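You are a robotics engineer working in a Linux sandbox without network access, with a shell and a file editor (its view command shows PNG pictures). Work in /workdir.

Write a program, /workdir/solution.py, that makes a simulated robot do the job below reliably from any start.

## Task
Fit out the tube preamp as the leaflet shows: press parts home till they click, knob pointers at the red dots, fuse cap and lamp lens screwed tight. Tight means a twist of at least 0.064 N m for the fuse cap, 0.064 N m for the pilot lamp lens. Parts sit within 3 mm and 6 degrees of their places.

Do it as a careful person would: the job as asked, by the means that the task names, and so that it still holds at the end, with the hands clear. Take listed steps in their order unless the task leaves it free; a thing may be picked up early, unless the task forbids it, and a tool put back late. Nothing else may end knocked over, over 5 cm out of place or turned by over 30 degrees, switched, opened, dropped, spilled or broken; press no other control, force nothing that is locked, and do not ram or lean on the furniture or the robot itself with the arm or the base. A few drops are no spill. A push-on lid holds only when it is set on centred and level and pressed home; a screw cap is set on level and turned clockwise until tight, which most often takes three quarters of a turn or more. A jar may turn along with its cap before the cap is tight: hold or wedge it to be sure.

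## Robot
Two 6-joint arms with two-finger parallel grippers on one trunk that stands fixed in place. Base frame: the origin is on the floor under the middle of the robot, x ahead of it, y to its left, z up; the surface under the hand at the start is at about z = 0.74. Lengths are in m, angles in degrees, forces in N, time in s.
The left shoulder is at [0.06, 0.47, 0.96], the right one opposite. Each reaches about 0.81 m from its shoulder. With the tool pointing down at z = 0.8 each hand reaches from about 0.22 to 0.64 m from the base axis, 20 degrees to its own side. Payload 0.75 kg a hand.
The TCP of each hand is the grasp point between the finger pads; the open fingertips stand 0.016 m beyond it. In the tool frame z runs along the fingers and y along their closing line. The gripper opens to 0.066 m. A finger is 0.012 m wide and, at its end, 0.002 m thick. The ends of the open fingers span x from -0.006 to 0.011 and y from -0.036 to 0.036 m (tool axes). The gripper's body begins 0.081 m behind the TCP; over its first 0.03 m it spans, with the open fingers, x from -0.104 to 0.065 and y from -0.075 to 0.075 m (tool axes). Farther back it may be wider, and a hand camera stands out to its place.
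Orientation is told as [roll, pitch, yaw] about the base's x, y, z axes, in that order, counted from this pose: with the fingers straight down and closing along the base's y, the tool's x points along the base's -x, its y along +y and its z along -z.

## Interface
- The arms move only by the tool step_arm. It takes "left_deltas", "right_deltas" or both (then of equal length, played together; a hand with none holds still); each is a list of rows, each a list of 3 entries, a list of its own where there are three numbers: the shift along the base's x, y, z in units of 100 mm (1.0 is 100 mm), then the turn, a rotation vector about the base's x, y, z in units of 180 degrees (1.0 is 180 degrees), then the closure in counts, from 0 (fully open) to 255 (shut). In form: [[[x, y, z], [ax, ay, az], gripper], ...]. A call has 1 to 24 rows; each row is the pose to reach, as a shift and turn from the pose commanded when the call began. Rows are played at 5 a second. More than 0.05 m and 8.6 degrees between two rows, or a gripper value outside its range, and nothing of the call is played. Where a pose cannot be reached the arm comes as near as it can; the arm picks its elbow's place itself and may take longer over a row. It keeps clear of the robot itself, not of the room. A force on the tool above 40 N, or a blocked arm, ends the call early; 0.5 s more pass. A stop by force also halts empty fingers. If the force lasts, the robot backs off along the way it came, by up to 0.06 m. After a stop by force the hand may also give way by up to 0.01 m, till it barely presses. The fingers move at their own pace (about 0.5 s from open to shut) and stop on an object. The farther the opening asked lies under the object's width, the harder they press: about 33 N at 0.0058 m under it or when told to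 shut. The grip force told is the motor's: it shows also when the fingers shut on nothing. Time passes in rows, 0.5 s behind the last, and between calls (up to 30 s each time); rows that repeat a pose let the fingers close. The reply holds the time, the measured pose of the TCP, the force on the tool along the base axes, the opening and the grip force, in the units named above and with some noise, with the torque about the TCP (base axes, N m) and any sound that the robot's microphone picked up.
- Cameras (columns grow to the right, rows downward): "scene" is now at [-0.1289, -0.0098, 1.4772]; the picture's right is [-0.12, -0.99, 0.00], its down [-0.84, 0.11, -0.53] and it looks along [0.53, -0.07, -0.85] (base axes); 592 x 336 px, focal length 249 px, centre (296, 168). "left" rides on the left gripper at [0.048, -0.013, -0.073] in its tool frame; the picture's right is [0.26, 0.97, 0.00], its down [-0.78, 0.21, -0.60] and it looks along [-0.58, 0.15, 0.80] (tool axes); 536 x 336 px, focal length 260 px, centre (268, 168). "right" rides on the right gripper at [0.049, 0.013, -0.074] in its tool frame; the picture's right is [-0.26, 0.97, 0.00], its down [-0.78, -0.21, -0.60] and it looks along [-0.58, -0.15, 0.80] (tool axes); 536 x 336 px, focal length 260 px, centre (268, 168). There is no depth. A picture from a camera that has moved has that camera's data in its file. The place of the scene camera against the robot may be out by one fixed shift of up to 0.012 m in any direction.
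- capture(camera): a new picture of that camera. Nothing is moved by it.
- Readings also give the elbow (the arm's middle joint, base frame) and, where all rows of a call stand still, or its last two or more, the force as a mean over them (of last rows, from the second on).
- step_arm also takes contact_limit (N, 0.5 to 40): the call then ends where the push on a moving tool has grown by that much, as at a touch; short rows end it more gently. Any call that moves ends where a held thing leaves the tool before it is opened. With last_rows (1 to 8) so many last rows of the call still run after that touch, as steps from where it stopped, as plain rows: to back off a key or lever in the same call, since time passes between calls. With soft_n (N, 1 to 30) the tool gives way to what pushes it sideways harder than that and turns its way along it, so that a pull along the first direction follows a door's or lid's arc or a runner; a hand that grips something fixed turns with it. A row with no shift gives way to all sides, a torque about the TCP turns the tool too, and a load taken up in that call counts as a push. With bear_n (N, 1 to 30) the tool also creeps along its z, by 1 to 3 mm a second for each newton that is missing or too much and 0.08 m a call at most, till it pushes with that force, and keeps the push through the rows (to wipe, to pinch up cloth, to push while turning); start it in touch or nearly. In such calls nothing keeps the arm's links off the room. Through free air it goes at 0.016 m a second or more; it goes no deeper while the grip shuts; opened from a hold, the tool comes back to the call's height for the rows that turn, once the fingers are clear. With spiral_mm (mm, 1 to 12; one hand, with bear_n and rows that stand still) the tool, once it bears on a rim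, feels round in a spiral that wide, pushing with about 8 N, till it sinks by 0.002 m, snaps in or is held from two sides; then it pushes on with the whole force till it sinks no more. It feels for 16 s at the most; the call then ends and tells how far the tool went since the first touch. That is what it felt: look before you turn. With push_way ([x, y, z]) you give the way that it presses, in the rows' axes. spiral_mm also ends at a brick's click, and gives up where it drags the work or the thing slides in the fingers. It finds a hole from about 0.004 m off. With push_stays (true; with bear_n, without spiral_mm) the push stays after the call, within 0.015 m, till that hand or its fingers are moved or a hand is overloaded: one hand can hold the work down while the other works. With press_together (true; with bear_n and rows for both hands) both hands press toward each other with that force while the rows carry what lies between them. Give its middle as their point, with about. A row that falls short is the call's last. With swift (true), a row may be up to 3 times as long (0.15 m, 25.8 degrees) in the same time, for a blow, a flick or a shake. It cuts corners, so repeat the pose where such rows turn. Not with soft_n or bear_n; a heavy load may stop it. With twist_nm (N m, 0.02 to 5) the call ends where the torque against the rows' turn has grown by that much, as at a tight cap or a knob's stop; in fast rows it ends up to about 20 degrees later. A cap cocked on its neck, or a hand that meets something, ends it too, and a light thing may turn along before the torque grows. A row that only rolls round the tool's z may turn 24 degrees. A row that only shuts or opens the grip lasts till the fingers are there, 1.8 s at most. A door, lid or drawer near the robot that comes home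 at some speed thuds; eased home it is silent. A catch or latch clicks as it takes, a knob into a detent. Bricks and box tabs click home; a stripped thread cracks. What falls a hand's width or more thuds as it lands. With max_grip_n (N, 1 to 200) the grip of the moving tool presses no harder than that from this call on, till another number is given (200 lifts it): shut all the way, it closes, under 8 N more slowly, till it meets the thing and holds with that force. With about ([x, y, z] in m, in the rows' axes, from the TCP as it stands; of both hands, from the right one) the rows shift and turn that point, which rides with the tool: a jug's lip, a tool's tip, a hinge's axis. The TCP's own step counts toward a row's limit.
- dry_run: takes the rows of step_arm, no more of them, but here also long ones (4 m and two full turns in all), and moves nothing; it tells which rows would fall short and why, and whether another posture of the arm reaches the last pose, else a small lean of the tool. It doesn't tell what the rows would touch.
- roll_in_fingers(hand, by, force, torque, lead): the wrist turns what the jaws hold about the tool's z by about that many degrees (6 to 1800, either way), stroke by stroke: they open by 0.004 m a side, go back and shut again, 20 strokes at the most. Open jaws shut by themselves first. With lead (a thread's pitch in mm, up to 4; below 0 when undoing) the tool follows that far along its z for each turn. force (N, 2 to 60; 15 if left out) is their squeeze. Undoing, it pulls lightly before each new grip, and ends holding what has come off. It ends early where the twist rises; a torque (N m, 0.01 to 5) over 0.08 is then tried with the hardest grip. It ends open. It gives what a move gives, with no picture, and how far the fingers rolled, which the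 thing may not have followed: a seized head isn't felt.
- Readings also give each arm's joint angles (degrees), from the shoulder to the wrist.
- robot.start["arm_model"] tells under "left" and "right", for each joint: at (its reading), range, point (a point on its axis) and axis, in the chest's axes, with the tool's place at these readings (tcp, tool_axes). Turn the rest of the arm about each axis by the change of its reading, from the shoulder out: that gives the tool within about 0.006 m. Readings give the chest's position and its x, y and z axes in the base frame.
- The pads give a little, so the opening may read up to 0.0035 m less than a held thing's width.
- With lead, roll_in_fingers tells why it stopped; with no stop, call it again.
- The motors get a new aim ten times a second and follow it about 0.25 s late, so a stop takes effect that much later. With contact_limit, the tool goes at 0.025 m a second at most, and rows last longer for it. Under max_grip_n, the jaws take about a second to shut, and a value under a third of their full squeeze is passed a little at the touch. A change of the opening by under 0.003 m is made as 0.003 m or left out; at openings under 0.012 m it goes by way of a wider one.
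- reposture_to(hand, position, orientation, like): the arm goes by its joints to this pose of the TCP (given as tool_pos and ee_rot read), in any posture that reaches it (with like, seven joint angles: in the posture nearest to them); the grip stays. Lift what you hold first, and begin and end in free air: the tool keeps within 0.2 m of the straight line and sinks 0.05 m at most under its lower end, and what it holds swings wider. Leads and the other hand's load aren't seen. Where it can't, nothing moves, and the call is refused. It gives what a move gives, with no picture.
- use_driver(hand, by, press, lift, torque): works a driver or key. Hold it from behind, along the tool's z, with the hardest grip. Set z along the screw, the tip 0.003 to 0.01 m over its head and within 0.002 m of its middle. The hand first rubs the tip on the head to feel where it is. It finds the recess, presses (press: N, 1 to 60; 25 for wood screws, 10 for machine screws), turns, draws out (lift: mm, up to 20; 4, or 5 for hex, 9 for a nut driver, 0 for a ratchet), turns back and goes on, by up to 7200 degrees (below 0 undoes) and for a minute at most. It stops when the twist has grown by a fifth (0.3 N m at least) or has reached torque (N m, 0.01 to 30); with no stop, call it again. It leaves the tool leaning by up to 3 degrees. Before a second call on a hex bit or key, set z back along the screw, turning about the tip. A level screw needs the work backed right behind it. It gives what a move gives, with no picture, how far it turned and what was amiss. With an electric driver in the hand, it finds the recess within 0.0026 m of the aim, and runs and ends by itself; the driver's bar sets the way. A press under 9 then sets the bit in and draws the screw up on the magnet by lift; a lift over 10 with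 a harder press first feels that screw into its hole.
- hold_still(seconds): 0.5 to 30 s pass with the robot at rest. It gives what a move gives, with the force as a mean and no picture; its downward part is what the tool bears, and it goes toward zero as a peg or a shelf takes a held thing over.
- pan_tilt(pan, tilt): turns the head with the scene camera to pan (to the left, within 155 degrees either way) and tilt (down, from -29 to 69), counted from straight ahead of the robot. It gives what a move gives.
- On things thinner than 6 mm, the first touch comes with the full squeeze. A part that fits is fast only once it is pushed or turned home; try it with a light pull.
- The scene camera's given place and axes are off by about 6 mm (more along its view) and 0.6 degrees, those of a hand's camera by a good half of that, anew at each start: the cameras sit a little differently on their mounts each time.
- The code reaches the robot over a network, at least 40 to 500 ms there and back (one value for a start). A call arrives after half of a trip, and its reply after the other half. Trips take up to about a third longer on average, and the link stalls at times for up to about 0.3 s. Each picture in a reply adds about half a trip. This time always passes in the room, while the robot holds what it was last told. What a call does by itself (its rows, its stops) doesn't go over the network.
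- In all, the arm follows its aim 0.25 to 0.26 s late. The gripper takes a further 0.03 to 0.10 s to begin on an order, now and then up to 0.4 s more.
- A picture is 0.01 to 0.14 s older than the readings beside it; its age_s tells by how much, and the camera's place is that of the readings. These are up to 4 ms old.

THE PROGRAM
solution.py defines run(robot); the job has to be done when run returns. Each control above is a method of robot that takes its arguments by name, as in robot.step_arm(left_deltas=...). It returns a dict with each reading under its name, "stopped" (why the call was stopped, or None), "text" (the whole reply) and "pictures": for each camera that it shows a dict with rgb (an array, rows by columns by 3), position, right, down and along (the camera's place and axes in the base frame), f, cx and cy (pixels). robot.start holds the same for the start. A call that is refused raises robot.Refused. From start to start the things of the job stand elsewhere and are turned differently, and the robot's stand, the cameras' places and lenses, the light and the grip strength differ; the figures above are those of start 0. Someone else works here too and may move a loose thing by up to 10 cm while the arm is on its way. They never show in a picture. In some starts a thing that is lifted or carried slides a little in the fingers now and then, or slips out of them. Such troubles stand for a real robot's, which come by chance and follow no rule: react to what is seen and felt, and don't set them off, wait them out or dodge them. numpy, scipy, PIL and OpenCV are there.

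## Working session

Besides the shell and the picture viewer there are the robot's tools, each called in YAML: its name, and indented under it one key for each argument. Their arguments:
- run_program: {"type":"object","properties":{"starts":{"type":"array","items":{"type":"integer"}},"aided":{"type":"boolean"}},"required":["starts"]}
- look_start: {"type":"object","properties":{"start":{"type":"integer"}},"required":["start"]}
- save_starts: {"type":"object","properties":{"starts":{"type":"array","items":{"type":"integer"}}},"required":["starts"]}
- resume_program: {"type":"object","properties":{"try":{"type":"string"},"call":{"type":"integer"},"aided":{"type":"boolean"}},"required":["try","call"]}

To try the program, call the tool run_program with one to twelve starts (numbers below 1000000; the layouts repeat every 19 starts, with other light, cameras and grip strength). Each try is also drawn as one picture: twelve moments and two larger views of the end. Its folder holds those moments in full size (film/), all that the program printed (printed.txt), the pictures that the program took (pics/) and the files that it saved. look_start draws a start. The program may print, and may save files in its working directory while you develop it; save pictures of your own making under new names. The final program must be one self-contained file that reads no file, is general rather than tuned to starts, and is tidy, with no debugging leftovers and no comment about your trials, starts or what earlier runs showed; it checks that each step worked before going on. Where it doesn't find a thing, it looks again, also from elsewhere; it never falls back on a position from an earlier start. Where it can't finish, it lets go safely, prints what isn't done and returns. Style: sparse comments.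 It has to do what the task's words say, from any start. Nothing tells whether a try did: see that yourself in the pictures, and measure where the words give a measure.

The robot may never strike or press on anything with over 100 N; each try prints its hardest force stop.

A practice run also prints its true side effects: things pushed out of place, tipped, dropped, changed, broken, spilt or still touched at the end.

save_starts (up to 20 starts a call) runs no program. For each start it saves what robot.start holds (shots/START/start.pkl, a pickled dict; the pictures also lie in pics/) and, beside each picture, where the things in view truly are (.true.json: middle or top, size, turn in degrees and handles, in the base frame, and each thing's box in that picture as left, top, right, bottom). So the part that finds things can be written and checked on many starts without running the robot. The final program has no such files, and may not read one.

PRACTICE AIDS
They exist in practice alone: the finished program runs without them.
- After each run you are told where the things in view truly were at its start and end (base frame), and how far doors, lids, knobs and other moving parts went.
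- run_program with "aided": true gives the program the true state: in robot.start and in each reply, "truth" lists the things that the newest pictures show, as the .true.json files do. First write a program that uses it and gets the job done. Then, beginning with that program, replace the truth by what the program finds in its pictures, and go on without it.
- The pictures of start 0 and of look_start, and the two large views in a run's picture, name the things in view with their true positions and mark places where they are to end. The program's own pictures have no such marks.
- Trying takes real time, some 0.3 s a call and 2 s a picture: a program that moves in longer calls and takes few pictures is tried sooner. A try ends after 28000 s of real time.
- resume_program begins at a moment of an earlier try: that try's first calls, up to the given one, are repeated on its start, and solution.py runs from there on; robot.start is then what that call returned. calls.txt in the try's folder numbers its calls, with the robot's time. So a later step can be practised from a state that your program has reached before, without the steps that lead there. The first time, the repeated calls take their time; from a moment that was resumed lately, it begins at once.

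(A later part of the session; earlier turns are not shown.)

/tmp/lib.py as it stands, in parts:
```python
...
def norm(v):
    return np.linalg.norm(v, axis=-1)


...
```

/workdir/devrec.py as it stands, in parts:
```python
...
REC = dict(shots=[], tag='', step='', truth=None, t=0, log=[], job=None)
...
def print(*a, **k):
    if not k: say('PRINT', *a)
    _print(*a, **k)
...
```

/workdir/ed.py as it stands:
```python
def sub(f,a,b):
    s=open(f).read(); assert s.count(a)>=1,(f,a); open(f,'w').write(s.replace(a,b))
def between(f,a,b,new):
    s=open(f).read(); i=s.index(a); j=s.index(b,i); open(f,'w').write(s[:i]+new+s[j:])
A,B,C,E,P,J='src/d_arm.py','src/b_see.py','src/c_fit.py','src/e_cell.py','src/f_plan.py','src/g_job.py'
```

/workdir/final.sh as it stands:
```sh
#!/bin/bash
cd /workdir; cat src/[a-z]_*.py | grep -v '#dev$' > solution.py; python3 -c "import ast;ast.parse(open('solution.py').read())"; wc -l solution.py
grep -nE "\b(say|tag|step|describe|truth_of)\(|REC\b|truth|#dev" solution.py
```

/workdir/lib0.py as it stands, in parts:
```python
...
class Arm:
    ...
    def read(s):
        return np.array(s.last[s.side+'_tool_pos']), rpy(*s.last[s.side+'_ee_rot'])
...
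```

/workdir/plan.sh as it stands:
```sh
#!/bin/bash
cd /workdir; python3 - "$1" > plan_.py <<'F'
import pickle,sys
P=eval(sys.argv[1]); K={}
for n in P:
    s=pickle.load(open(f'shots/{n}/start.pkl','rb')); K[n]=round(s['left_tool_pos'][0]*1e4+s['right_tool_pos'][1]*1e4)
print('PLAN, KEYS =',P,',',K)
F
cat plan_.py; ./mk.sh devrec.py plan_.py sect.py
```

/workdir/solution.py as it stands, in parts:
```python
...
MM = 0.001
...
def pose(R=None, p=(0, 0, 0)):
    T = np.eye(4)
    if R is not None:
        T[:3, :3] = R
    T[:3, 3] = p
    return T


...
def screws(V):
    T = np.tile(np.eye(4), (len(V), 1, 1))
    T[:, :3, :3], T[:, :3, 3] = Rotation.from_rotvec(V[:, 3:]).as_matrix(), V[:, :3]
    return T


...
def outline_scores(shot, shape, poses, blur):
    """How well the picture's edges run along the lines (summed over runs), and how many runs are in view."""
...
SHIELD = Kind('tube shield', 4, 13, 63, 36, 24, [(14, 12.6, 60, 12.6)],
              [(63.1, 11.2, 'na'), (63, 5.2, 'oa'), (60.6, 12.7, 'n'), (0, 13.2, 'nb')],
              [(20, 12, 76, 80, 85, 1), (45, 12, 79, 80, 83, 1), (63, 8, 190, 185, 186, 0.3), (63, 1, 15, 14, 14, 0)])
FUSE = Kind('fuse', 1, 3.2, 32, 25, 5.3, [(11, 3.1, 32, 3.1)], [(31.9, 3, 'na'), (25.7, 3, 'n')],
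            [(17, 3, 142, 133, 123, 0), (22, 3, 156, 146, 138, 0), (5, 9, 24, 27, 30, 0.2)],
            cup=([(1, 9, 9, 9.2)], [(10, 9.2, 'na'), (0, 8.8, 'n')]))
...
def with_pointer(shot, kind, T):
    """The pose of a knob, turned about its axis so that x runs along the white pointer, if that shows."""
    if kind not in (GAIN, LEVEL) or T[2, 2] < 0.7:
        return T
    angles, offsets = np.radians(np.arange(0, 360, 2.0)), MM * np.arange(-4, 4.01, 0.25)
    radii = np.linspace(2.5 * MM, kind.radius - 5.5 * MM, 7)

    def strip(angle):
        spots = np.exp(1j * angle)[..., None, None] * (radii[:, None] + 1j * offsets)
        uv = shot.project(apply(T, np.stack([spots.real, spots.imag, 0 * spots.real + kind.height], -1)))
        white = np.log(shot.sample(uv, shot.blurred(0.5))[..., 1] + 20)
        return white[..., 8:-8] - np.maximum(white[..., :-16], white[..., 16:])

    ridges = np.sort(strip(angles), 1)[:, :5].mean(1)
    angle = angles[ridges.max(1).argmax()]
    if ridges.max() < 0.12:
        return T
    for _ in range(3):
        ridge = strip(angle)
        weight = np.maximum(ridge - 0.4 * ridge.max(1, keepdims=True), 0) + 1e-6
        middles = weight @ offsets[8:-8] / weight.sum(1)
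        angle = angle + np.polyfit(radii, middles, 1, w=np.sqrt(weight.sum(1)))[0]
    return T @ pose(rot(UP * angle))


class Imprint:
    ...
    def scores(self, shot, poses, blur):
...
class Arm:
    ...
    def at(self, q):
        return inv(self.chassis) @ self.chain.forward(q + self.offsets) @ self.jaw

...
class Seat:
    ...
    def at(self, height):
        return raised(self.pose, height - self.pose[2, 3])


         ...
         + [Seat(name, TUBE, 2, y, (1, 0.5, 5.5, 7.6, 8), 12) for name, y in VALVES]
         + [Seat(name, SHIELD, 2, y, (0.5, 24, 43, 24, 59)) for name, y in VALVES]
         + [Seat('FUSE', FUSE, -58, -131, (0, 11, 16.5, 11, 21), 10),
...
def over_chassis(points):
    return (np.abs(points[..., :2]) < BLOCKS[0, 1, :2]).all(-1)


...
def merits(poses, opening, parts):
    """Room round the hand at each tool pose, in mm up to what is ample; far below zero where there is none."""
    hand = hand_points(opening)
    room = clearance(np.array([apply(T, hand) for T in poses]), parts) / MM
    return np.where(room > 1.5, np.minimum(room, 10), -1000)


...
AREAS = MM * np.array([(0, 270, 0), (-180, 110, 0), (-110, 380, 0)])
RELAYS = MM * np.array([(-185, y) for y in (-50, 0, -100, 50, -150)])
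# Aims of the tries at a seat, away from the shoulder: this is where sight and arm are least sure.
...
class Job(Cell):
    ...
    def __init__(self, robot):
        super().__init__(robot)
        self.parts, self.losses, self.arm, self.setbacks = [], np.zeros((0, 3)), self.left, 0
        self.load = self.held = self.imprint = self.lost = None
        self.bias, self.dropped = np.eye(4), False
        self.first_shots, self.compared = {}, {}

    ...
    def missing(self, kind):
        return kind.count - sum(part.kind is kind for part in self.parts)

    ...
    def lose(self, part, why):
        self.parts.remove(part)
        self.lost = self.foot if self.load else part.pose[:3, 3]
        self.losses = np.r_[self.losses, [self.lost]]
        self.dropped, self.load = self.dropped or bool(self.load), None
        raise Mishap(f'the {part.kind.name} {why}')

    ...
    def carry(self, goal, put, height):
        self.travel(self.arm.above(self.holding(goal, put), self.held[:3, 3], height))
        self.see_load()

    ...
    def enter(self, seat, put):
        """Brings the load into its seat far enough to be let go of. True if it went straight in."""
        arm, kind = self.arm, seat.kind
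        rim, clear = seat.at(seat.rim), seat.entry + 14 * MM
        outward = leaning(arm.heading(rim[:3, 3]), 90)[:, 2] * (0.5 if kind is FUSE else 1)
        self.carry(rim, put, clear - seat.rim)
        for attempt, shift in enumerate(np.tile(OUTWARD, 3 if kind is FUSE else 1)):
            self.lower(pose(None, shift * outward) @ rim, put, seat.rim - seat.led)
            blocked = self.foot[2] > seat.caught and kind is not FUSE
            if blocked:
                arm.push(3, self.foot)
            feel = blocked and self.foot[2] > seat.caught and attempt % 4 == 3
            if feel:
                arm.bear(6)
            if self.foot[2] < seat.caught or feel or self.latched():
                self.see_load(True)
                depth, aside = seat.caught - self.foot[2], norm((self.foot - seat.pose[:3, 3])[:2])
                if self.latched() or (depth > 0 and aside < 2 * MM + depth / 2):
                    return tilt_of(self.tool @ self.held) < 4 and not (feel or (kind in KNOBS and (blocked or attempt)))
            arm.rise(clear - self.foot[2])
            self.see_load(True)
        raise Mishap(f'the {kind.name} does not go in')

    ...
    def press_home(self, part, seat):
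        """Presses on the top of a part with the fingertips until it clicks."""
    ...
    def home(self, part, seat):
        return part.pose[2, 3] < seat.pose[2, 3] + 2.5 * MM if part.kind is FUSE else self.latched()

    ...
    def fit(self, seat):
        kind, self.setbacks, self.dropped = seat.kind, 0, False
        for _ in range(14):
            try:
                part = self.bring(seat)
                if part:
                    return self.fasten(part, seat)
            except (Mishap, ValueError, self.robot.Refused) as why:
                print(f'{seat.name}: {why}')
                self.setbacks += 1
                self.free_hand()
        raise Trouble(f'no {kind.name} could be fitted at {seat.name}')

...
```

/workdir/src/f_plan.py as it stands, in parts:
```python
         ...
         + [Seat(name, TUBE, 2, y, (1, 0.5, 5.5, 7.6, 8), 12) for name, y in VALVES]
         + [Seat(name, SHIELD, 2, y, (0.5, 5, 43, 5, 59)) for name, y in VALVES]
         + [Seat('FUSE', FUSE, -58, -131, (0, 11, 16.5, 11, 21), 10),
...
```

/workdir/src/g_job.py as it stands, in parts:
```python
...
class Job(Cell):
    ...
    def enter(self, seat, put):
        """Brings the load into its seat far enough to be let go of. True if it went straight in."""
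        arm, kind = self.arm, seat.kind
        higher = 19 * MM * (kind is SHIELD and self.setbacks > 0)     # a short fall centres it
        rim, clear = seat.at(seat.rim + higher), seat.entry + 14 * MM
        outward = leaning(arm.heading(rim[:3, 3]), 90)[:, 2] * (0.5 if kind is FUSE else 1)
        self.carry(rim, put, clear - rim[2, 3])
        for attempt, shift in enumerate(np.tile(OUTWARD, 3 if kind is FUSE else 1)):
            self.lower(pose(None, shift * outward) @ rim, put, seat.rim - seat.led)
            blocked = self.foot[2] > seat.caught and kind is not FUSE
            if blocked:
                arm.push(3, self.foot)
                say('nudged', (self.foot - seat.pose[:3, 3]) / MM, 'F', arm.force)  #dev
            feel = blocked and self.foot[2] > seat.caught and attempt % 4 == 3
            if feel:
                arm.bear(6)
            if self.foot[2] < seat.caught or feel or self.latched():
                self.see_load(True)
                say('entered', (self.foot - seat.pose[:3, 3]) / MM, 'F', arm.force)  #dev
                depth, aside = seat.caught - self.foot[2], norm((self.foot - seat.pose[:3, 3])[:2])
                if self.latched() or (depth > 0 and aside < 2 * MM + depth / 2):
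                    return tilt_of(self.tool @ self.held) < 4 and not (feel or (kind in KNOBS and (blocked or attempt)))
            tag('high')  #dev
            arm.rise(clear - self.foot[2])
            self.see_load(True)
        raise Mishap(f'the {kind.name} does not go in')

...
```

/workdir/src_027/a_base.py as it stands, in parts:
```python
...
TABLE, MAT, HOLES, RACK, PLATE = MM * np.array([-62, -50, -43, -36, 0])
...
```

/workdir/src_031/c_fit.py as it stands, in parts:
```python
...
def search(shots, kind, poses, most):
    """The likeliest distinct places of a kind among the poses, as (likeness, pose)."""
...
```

```bash
cd /workdir && cat > t72.py <<'EOF'
import glob,re,numpy as np,collections
out=collections.defaultdict(list)
for f in sorted(glob.glob('runs/0[23]*_start*/log.txt')):
    if f[5:8] in ('020','024','025','026','027','028'): continue
    prev=None; touched=False
    for l in open(f):
        m=re.search(r'^\s*\d+ (\w+) (\S+):(\w*)\s+load ([\d.-]+) ([\d.-]+) moved \[(.*?)\].*\| err \[(.*?)\] yaw \S+ tilt (\d+)',l)
        if 'lowered' in l: touched=True
        if not m: continue
        kind,tag=m[1],m[3]; mv=np.array(m[6].split(),float); err=np.array(m[7].split(),float); gain=float(m[4])-float(m[5])
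        if tag=='shut': touched=False
        if not touched and abs(mv).max()>0 and gain<.2:
            out[tag].append((kind,gain,mv,np.linalg.norm(err)))
        prev=err
for tag,v in out.items():
    M=np.array([x[2] for x in v]); print(tag,len(v),'rms moved',np.sqrt((M**2).mean(0)).round(2),'max',abs(M).max(0),'err after %.2f'%np.mean([x[3] for x in v]))
for x in out['high']: print(x[0],'%.2f'%x[1],x[2],'%.1f'%x[3])
EOF
python3 t72.py; grep -n "margin" src/c_fit.py; grep -n "def locate" -A18 src/g_job.py; grep -n "def seek" -A24 src/g_job.py | head -26
```

```text
high 33 rms moved [0.72 0.82 1.8 ] max [2.9 2.7 6.9] err after 1.37
shut 168 rms moved [0.57 1.   0.67] max [4.  9.9 5.3] err after 1.84
trans 0.18 [-0.1  0.5 -0.8] 0.7
tube 0.16 [-0.6  0.7 -0.5] 1.1
shiel 0.10 [-2.1 -1.2 -1.1] 3.1
tube 0.14 [0.2 0.9 1.8] 1.9
shiel 0.09 [0.3 0.1 0.7] 0.4
recti 0.11 [-0.2  0.1 -1.1] 3.5
tube 0.15 [-0.3 -0.7 -1.3] 1.2
tube 0.09 [-0.1  1.3  0.7] 1.0
trans 0.12 [-0.1  0.5 -0.9] 0.9
trans 0.10 [ 0.1  0.1 -0.9] 0.8
tube 0.15 [-0.3  0.2 -0.4] 1.3
tube 0.16 [-0.7  0.7 -0.5] 1.1
shiel 0.10 [-0.9  2.7  5.6] 2.3
cap 0.18 [-0.1  1.5 -0.9] 2.0
tube 0.09 [-0.2  0.1 -0.7] 0.3
tube 0.09 [-0.1  1.4  1.1] 1.4
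recti 0.09 [-0.2  0.1 -1.1] 2.1
shiel 0.09 [ 0.5 -0.2 -0. ] 0.6
tube 0.09 [-0.4 -0.2 -1.6] 1.3
tube 0.11 [-0.5  0.5 -0.2] 1.1
tube 0.13 [-0.2 -0.1 -0.9] 0.5
tube 0.08 [-0.3  0.1 -0.9] 0.7
tube 0.11 [-0.3 -0.1 -0.9] 0.9
shiel 0.08 [ 0.1  0.  -0.4] 2.1
tube 0.09 [-0.8  0.5 -0.5] 0.2
shiel 0.11 [ 0.2  0.4 -0.2] 2.7
recti 0.09 [ 0.1 -0.5 -1.8] 0.5
trans 0.08 [0.2 0.3 0.2] 0.6
tube 0.08 [-0.  -0.3 -1.2] 1.0
tube 0.09 [-2.9 -0.6 -6.9] 3.1
tube 0.10 [0.  0.7 0.8] 1.0
tube 0.08 [-0.3  1.6  1.3] 1.9
shiel 0.12 [-0.5  0.1 -0.2] 1.5
341:        firm, margin = (1.5, 0.03) if touched else (3, 0.08)
361:        return screw(best @ ways) @ held if merits.max() > unmoved + margin else held
226:    def locate(self, part, span, earlier=()):
227-        """Looks at a part from near by, within a span round where it was. Gives the picture."""
228-        shot, kind, looks = self.look(), part.kind, part.looks
229-
230-        def refine(T):
231-            shift, share = fit_outline([*earlier, shot], looks.shape, T, 2 * MM, (6, 4, 3, 2))
232-            T = with_pointer(shot, kind, pose(None, shift) @ T)
233-            return share + likeness([shot], looks, T[None], 1.5)[0] - 8 * norm((T - part.pose)[:3, 3]), T
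234-
235-        rough = search([shot], looks, shifted(part.pose, grid(span, 1.5 * MM)), 1)
236-        merit, T = max(map(refine, [part.pose] + [T for _, T in rough]), key=lambda fit: fit[0])
237-        say('locate %.2f' % merit, (T - part.pose)[:3, 3] / MM, 'yaw %.0f' % yaw_of(T), truth_of(self, kind, T))  #dev
238-        if merit < (0.66 if upright(T) else 0.5):
239-            self.lose(part, 'is no longer where it was')
240-        part.pose, part.likeness = T, 1.0
241-        return shot
242-
243-    def see_load(self, touched=False):
244-        """Finds how the held part lies in the fingers now."""
154:    def seek(self, kind):
155-        """Looks for missing parts: where one was lost, beside the chassis, and farther off."""
156-        lost, self.lost, self.compared = self.lost, None, {}
157-        arms = [self.arm, self.other(self.arm)] if lost is None else self.nearest_arms(lost)
158-        places = [(arm, area * [1, arm.sign, 1], area[1] == AREAS[0, 1]) for area in AREAS for arm in arms]
159-        if lost is not None:
160-            over_stock = self.dropped and norm((lost - places[0][1])[:2]) < 0.17
161-            places.insert(int(over_stock), (arms[0], lost * [1, 1, 0], False))
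162-            if self.dropped and over_chassis(lost):
163-                self.examine(kind, np.r_[lost[:2], kind.height / 2])
164-        rounds = [(None, self.dropped), (kind, False)] + [(None, True)] * (not self.dropped)
165-        for (hard_to_see, fallen_too), (arm, middle, as_at_first) in product(rounds, places):
166-            if not self.missing(kind):
167-                break
168-            known = list(self.parts)
169-            shots = self.take_stock(arm, middle, hard_to_see)
170-            if as_at_first:
171-                self.compared[arm] = list(map(Shot.compare, shots, self.first_shots[arm]))
172-            if fallen_too:
173-                self.seek_fallen(kind, shots, middle, known, not as_at_first)
174-
175-    def changed(self, points, unseen):
176-        """Which of the points look other than they did at the start. Those out of sight count as unseen says."""
177-        votes, views = np.zeros((2, len(points)))
178-        for shot in sum(self.compared.values(), []):
--
```

```bash
cd /workdir && cat > t73.py <<'EOF'
import glob,re,numpy as np
for f in sorted(glob.glob('runs/0[23]*_start*/log.txt')):
    if f[5:8] in ('020','024','025','026','027','028'): continue
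    touched=False
    for l in open(f):
        m=re.search(r'^\s*\d+ (\w+) (\S+):(\w*)\s+load ([\d.-]+) ([\d.-]+) moved \[(.*?)\] tilt (\d+).*\| err \[(.*?)\] yaw \S+ tilt (\d+)',l)
        if 'lowered' in l: touched=True
        if not m: continue
        kind,tag=m[1],m[3]; mv=np.array(m[6].split(),float); err=np.array(m[8].split(),float); gain=float(m[4])-float(m[5])
        if tag=='shut': touched=False
        cost=np.linalg.norm(mv*[.042,.010,.0131])
        if not touched and abs(mv).max()>0 and gain<1.5*cost: print(f[5:16],kind,tag,'gain %.2f cost %.2f'%(gain,cost),mv,'err',err,'tilt',m[7],m[9])
EOF
python3 t73.py; sed -n 338,361p src/c_fit.py
```

```text
021_start22 shiel shut gain 0.09 cost 0.07 [0.5 1.9 5.3] err [-1.5 -1.1 -0.4] tilt 5 0
021_start22 shiel high gain 0.10 cost 0.09 [-2.1 -1.2 -1.1] err [-2.8  0.7  1.1] tilt 1 5
021_start36 shiel high gain 0.10 cost 0.09 [-0.9  2.7  5.6] err [ 1.6 -0.1 -1.7] tilt 6 1
029_start10 tube shut gain 0.19 cost 0.20 [ 4.  -9.9  3.7] err [-4.2  4.6  7.4] tilt 17 117
029_start10 tube shut gain 0.19 cost 0.15 [ 3.3 -5.1  0.1] err [-4.6  3.   2.7] tilt 85 90
030_start16 fuse shut gain 0.15 cost 0.15 [3.4 3.2 0.5] err [ 2.2 -4.2 -0.3] tilt 90 90
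033_start5/ tube high gain 0.09 cost 0.15 [-2.9 -0.6 -6.9] err [ 2.2 -1.9  1.2] tilt 7 0

    def track(self, shot, pad, held, touched):
        """Pose of the part against the pads. It may have slid along its axis or, after a touch, pivoted."""
        firm, margin = (1.5, 0.03) if touched else (3, 0.08)
        sight = unit(apply(inv(pad), shot.camera[:3, 3]) * [1, 0, 1])
        ways = np.array([np.r_[np.cross([0, 1, 0], sight) * MM, 0, 0, 0], np.r_[sight * 3 * MM, 0, 0, 0],
                         [0, 0, 0, 0, 3 * DEG, 0], [0, 0.7 * MM, 0, 0, 0, 0], [0, 0, 0, DEG, 0, 0]])

        def merit(steps, blur):
            V = steps @ ways
            cost = np.c_[V[:, :3] @ held[:3, :3] * [14 * firm, 14 * firm, 8], V[:, 3:] * [0.7, 0.25, 0] * firm]
            poses = pad @ screws(V) @ held
            total, seen = outline_scores(shot, self.kind.bare, poses, 0.6 + 0.5 * blur)
            return self.scores(shot, poses, blur) + (self.kind is not FUSE) * total / (seen + 2) - norm(cost)

        steps = np.mgrid[-14:15, -4:5, -7:8, 0:1, 0:1].reshape(5, -1).T
        best = steps[merit(steps, self.COARSE).argmax()]
        around = np.r_[np.mgrid[-1:2, -1:2, -1:2, 0:1, 0:1].reshape(5, -1).T, np.eye(5)[3:], -np.eye(5)[3:]]
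        for size in np.repeat([0.6, 0.3, 0.15, 0.08], 4):
            merits = merit(best + size * around, self.FINE)
            best = best + size * around[merits.argmax()]
        unmoved = merit(np.zeros((1, 5)), self.FINE)[0]
        REC['fit'] = merits.max(), unmoved  #dev
        return screw(best @ ways) @ held if merits.max() > unmoved + margin else held
```

```bash
cd /workdir && python3 - <<'EOF'
from ed import *
sub(P,"(0.5, 5, 43, 5, 59)","(0.5, 24, 43, 24, 59)")
sub(J,"""        higher = 19 * MM * (kind is SHIELD and self.setbacks > 0)     # a short fall centres it
        rim, clear = seat.at(seat.rim + higher), seat.entry + 14 * MM
""","""        rim, clear = seat.at(seat.rim), seat.entry + 14 * MM
""")
sub(J,"self.carry(rim, put, clear - rim[2, 3])","self.carry(rim, put, clear - seat.rim)")
sub(J,"""            for _ in range(3):
                if not self.home(part, seat):
                    self.press_home(part, seat)
""","""            for again in range(3):
                if not self.home(part, seat) and not (again and 'pop' in self.arm.heard):
                    self.press_home(part, seat)
""")
sub(J,"""            T = with_pointer(shot, kind, pose(None, shift) @ T)
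            return share""","""            shift[2] = max(shift[2], TABLE - MM - T[2, 3])
            T = with_pointer(shot, kind, pose(None, shift) @ T)
            return share""")
sub(J,"""            if not self.missing(kind):
                break
            known = list(self.parts)
""","""            if not self.missing(kind) or self.searches >= MOST_SEARCHES:
                break
            known, self.searches = list(self.parts), self.searches + 1
""")
sub(J,"self.dropped, self.load = self.dropped or bool(self.load), None","self.dropped, self.load = self.dropped or bool(self.load) or bool(over_chassis(self.lost)), None")
sub(J,"self.bias, self.dropped = np.eye(4), False","self.bias, self.dropped, self.searches = np.eye(4), False, 0")
sub(J,"kind, self.setbacks, self.dropped = seat.kind, 0, False","kind, self.setbacks, self.dropped, self.searches = seat.kind, 0, False, 0")
sub(J,"RELAYS = MM","MOST_SEARCHES = 28\nRELAYS = MM")
sub(C,"firm, margin = (1.5, 0.03) if touched else (3, 0.08)","firm = 1.5 if touched else 3")
between(C,"        def merit(steps, blur):","        steps = np.mgrid[-14:15","""        def cost(steps):
            V = steps @ ways
            return norm(np.c_[V[:, :3] @ held[:3, :3] * [14 * firm, 14 * firm, 8], V[:, 3:] * [0.7, 0.25, 0] * firm])

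        def merit(steps, blur):
            poses = pad @ screws(steps @ ways) @ held
            total, seen = outline_scores(shot, self.kind.bare, poses, 0.6 + 0.5 * blur)
            return self.scores(shot, poses, blur) + (self.kind is not FUSE) * total / (seen + 2) - cost(steps)

""")
sub(C,"""        REC['fit'] = merits.max(), unmoved  #dev
""","""        margin = 0.03 if touched else max(0.08, 1.5 * cost(best[None])[0])
        REC['fit'] = merits.max(), unmoved  #dev
""")
EOF
cp devrec_drop.py devrec.py; ./plan.sh "{2:[0]}" && python3 tf.py | tail -3; ./final.sh; awk 'length>120{print FILENAME": "FNR}' solution.py; diff src_031/final.txt solution.py
```

```text
PLAN, KEYS = {2: [0]} , {2: 4059}
2003 solution.py
end at 712 s
712.3999999999988 294
gap 0.12239729705131881
1864 solution.py
685c685
<         firm, margin = (1.5, 0.03) if touched else (3, 0.08)
---
>         firm = 1.5 if touched else 3
690c690
<         def merit(steps, blur):
---
>         def cost(steps):
692,693c692,695
<             cost = np.c_[V[:, :3] @ held[:3, :3] * [14 * firm, 14 * firm, 8], V[:, 3:] * [0.7, 0.25, 0] * firm]
<             poses = pad @ screws(V) @ held
---
>             return norm(np.c_[V[:, :3] @ held[:3, :3] * [14 * firm, 14 * firm, 8], V[:, 3:] * [0.7, 0.25, 0] * firm])
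> 
>         def merit(steps, blur):
>             poses = pad @ screws(steps @ ways) @ held
695c697
<             return self.scores(shot, poses, blur) + (self.kind is not FUSE) * total / (seen + 2) - norm(cost)
---
>             return self.scores(shot, poses, blur) + (self.kind is not FUSE) * total / (seen + 2) - cost(steps)
703a706
>         margin = 0.03 if touched else max(0.08, 1.5 * cost(best[None])[0])
1268a1272
> MOST_SEARCHES = 28
1282c1286
<         self.bias, self.dropped = np.eye(4), False
---
>         self.bias, self.dropped, self.searches = np.eye(4), False, 0
1423c1427
<             if not self.missing(kind):
---
>             if not self.missing(kind) or self.searches >= MOST_SEARCHES:
1425c1429
<             known = list(self.parts)
---
>             known, self.searches = list(self.parts), self.searches + 1
1477c1481
<         self.dropped, self.load = self.dropped or bool(self.load), None
---
>         self.dropped, self.load = self.dropped or bool(self.load) or bool(over_chassis(self.lost)), None
1485a1490
>             shift[2] = max(shift[2], TABLE - MM - T[2, 3])
1755c1760,1761
<             self.inspect(part, seat)
---
>             if self.inspect(part, seat)[2, 3] > 5 * MM and kind is SHIELD:
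>                 raise Mishap(f'the {kind.name} has caught on the rim of its socket')
1759,1760c1765,1766
<             for _ in range(3):
<                 if not self.home(part, seat):
---
>             for again in range(3):
>                 if not self.home(part, seat) and not (again and 'pop' in self.arm.heard):
1791a1798,1799
>         if kind is SHIELD and any(part.kind is TUBE and not part.seated for part in self.parts):
>             return self.relay(inside) if inside else self.fit(SEATS[SEATS.index(seat) - len(VALVES)])
1805c1813
<         kind, self.setbacks, self.dropped = seat.kind, 0, False
---
>         kind, self.setbacks, self.dropped, self.searches = seat.kind, 0, False, 0
1813a1822
>                 self.note_loosened(seat)
1815a1825,1830
> 
>     def note_loosened(self, seat):
>         """A pop that no click has made up for means that the tube under a shield has to be fitted again."""
>         if seat.kind is SHIELD and 'pop' in self.arm.heard and not self.latched():
>             for part in self.parts:
>                 part.seated &= norm((part.pose - seat.pose)[:2, 3]) > MM
```

```bash
cd /workdir && cp -r src src_034 && cp solution.py src_034/final.txt && wc -l solution.py && python3 -c "import ast;ast.parse(open('solution.py').read())" && grep -n "truth\|DEV\|open(" solution.py | head
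```

```text
1864 solution.py
```

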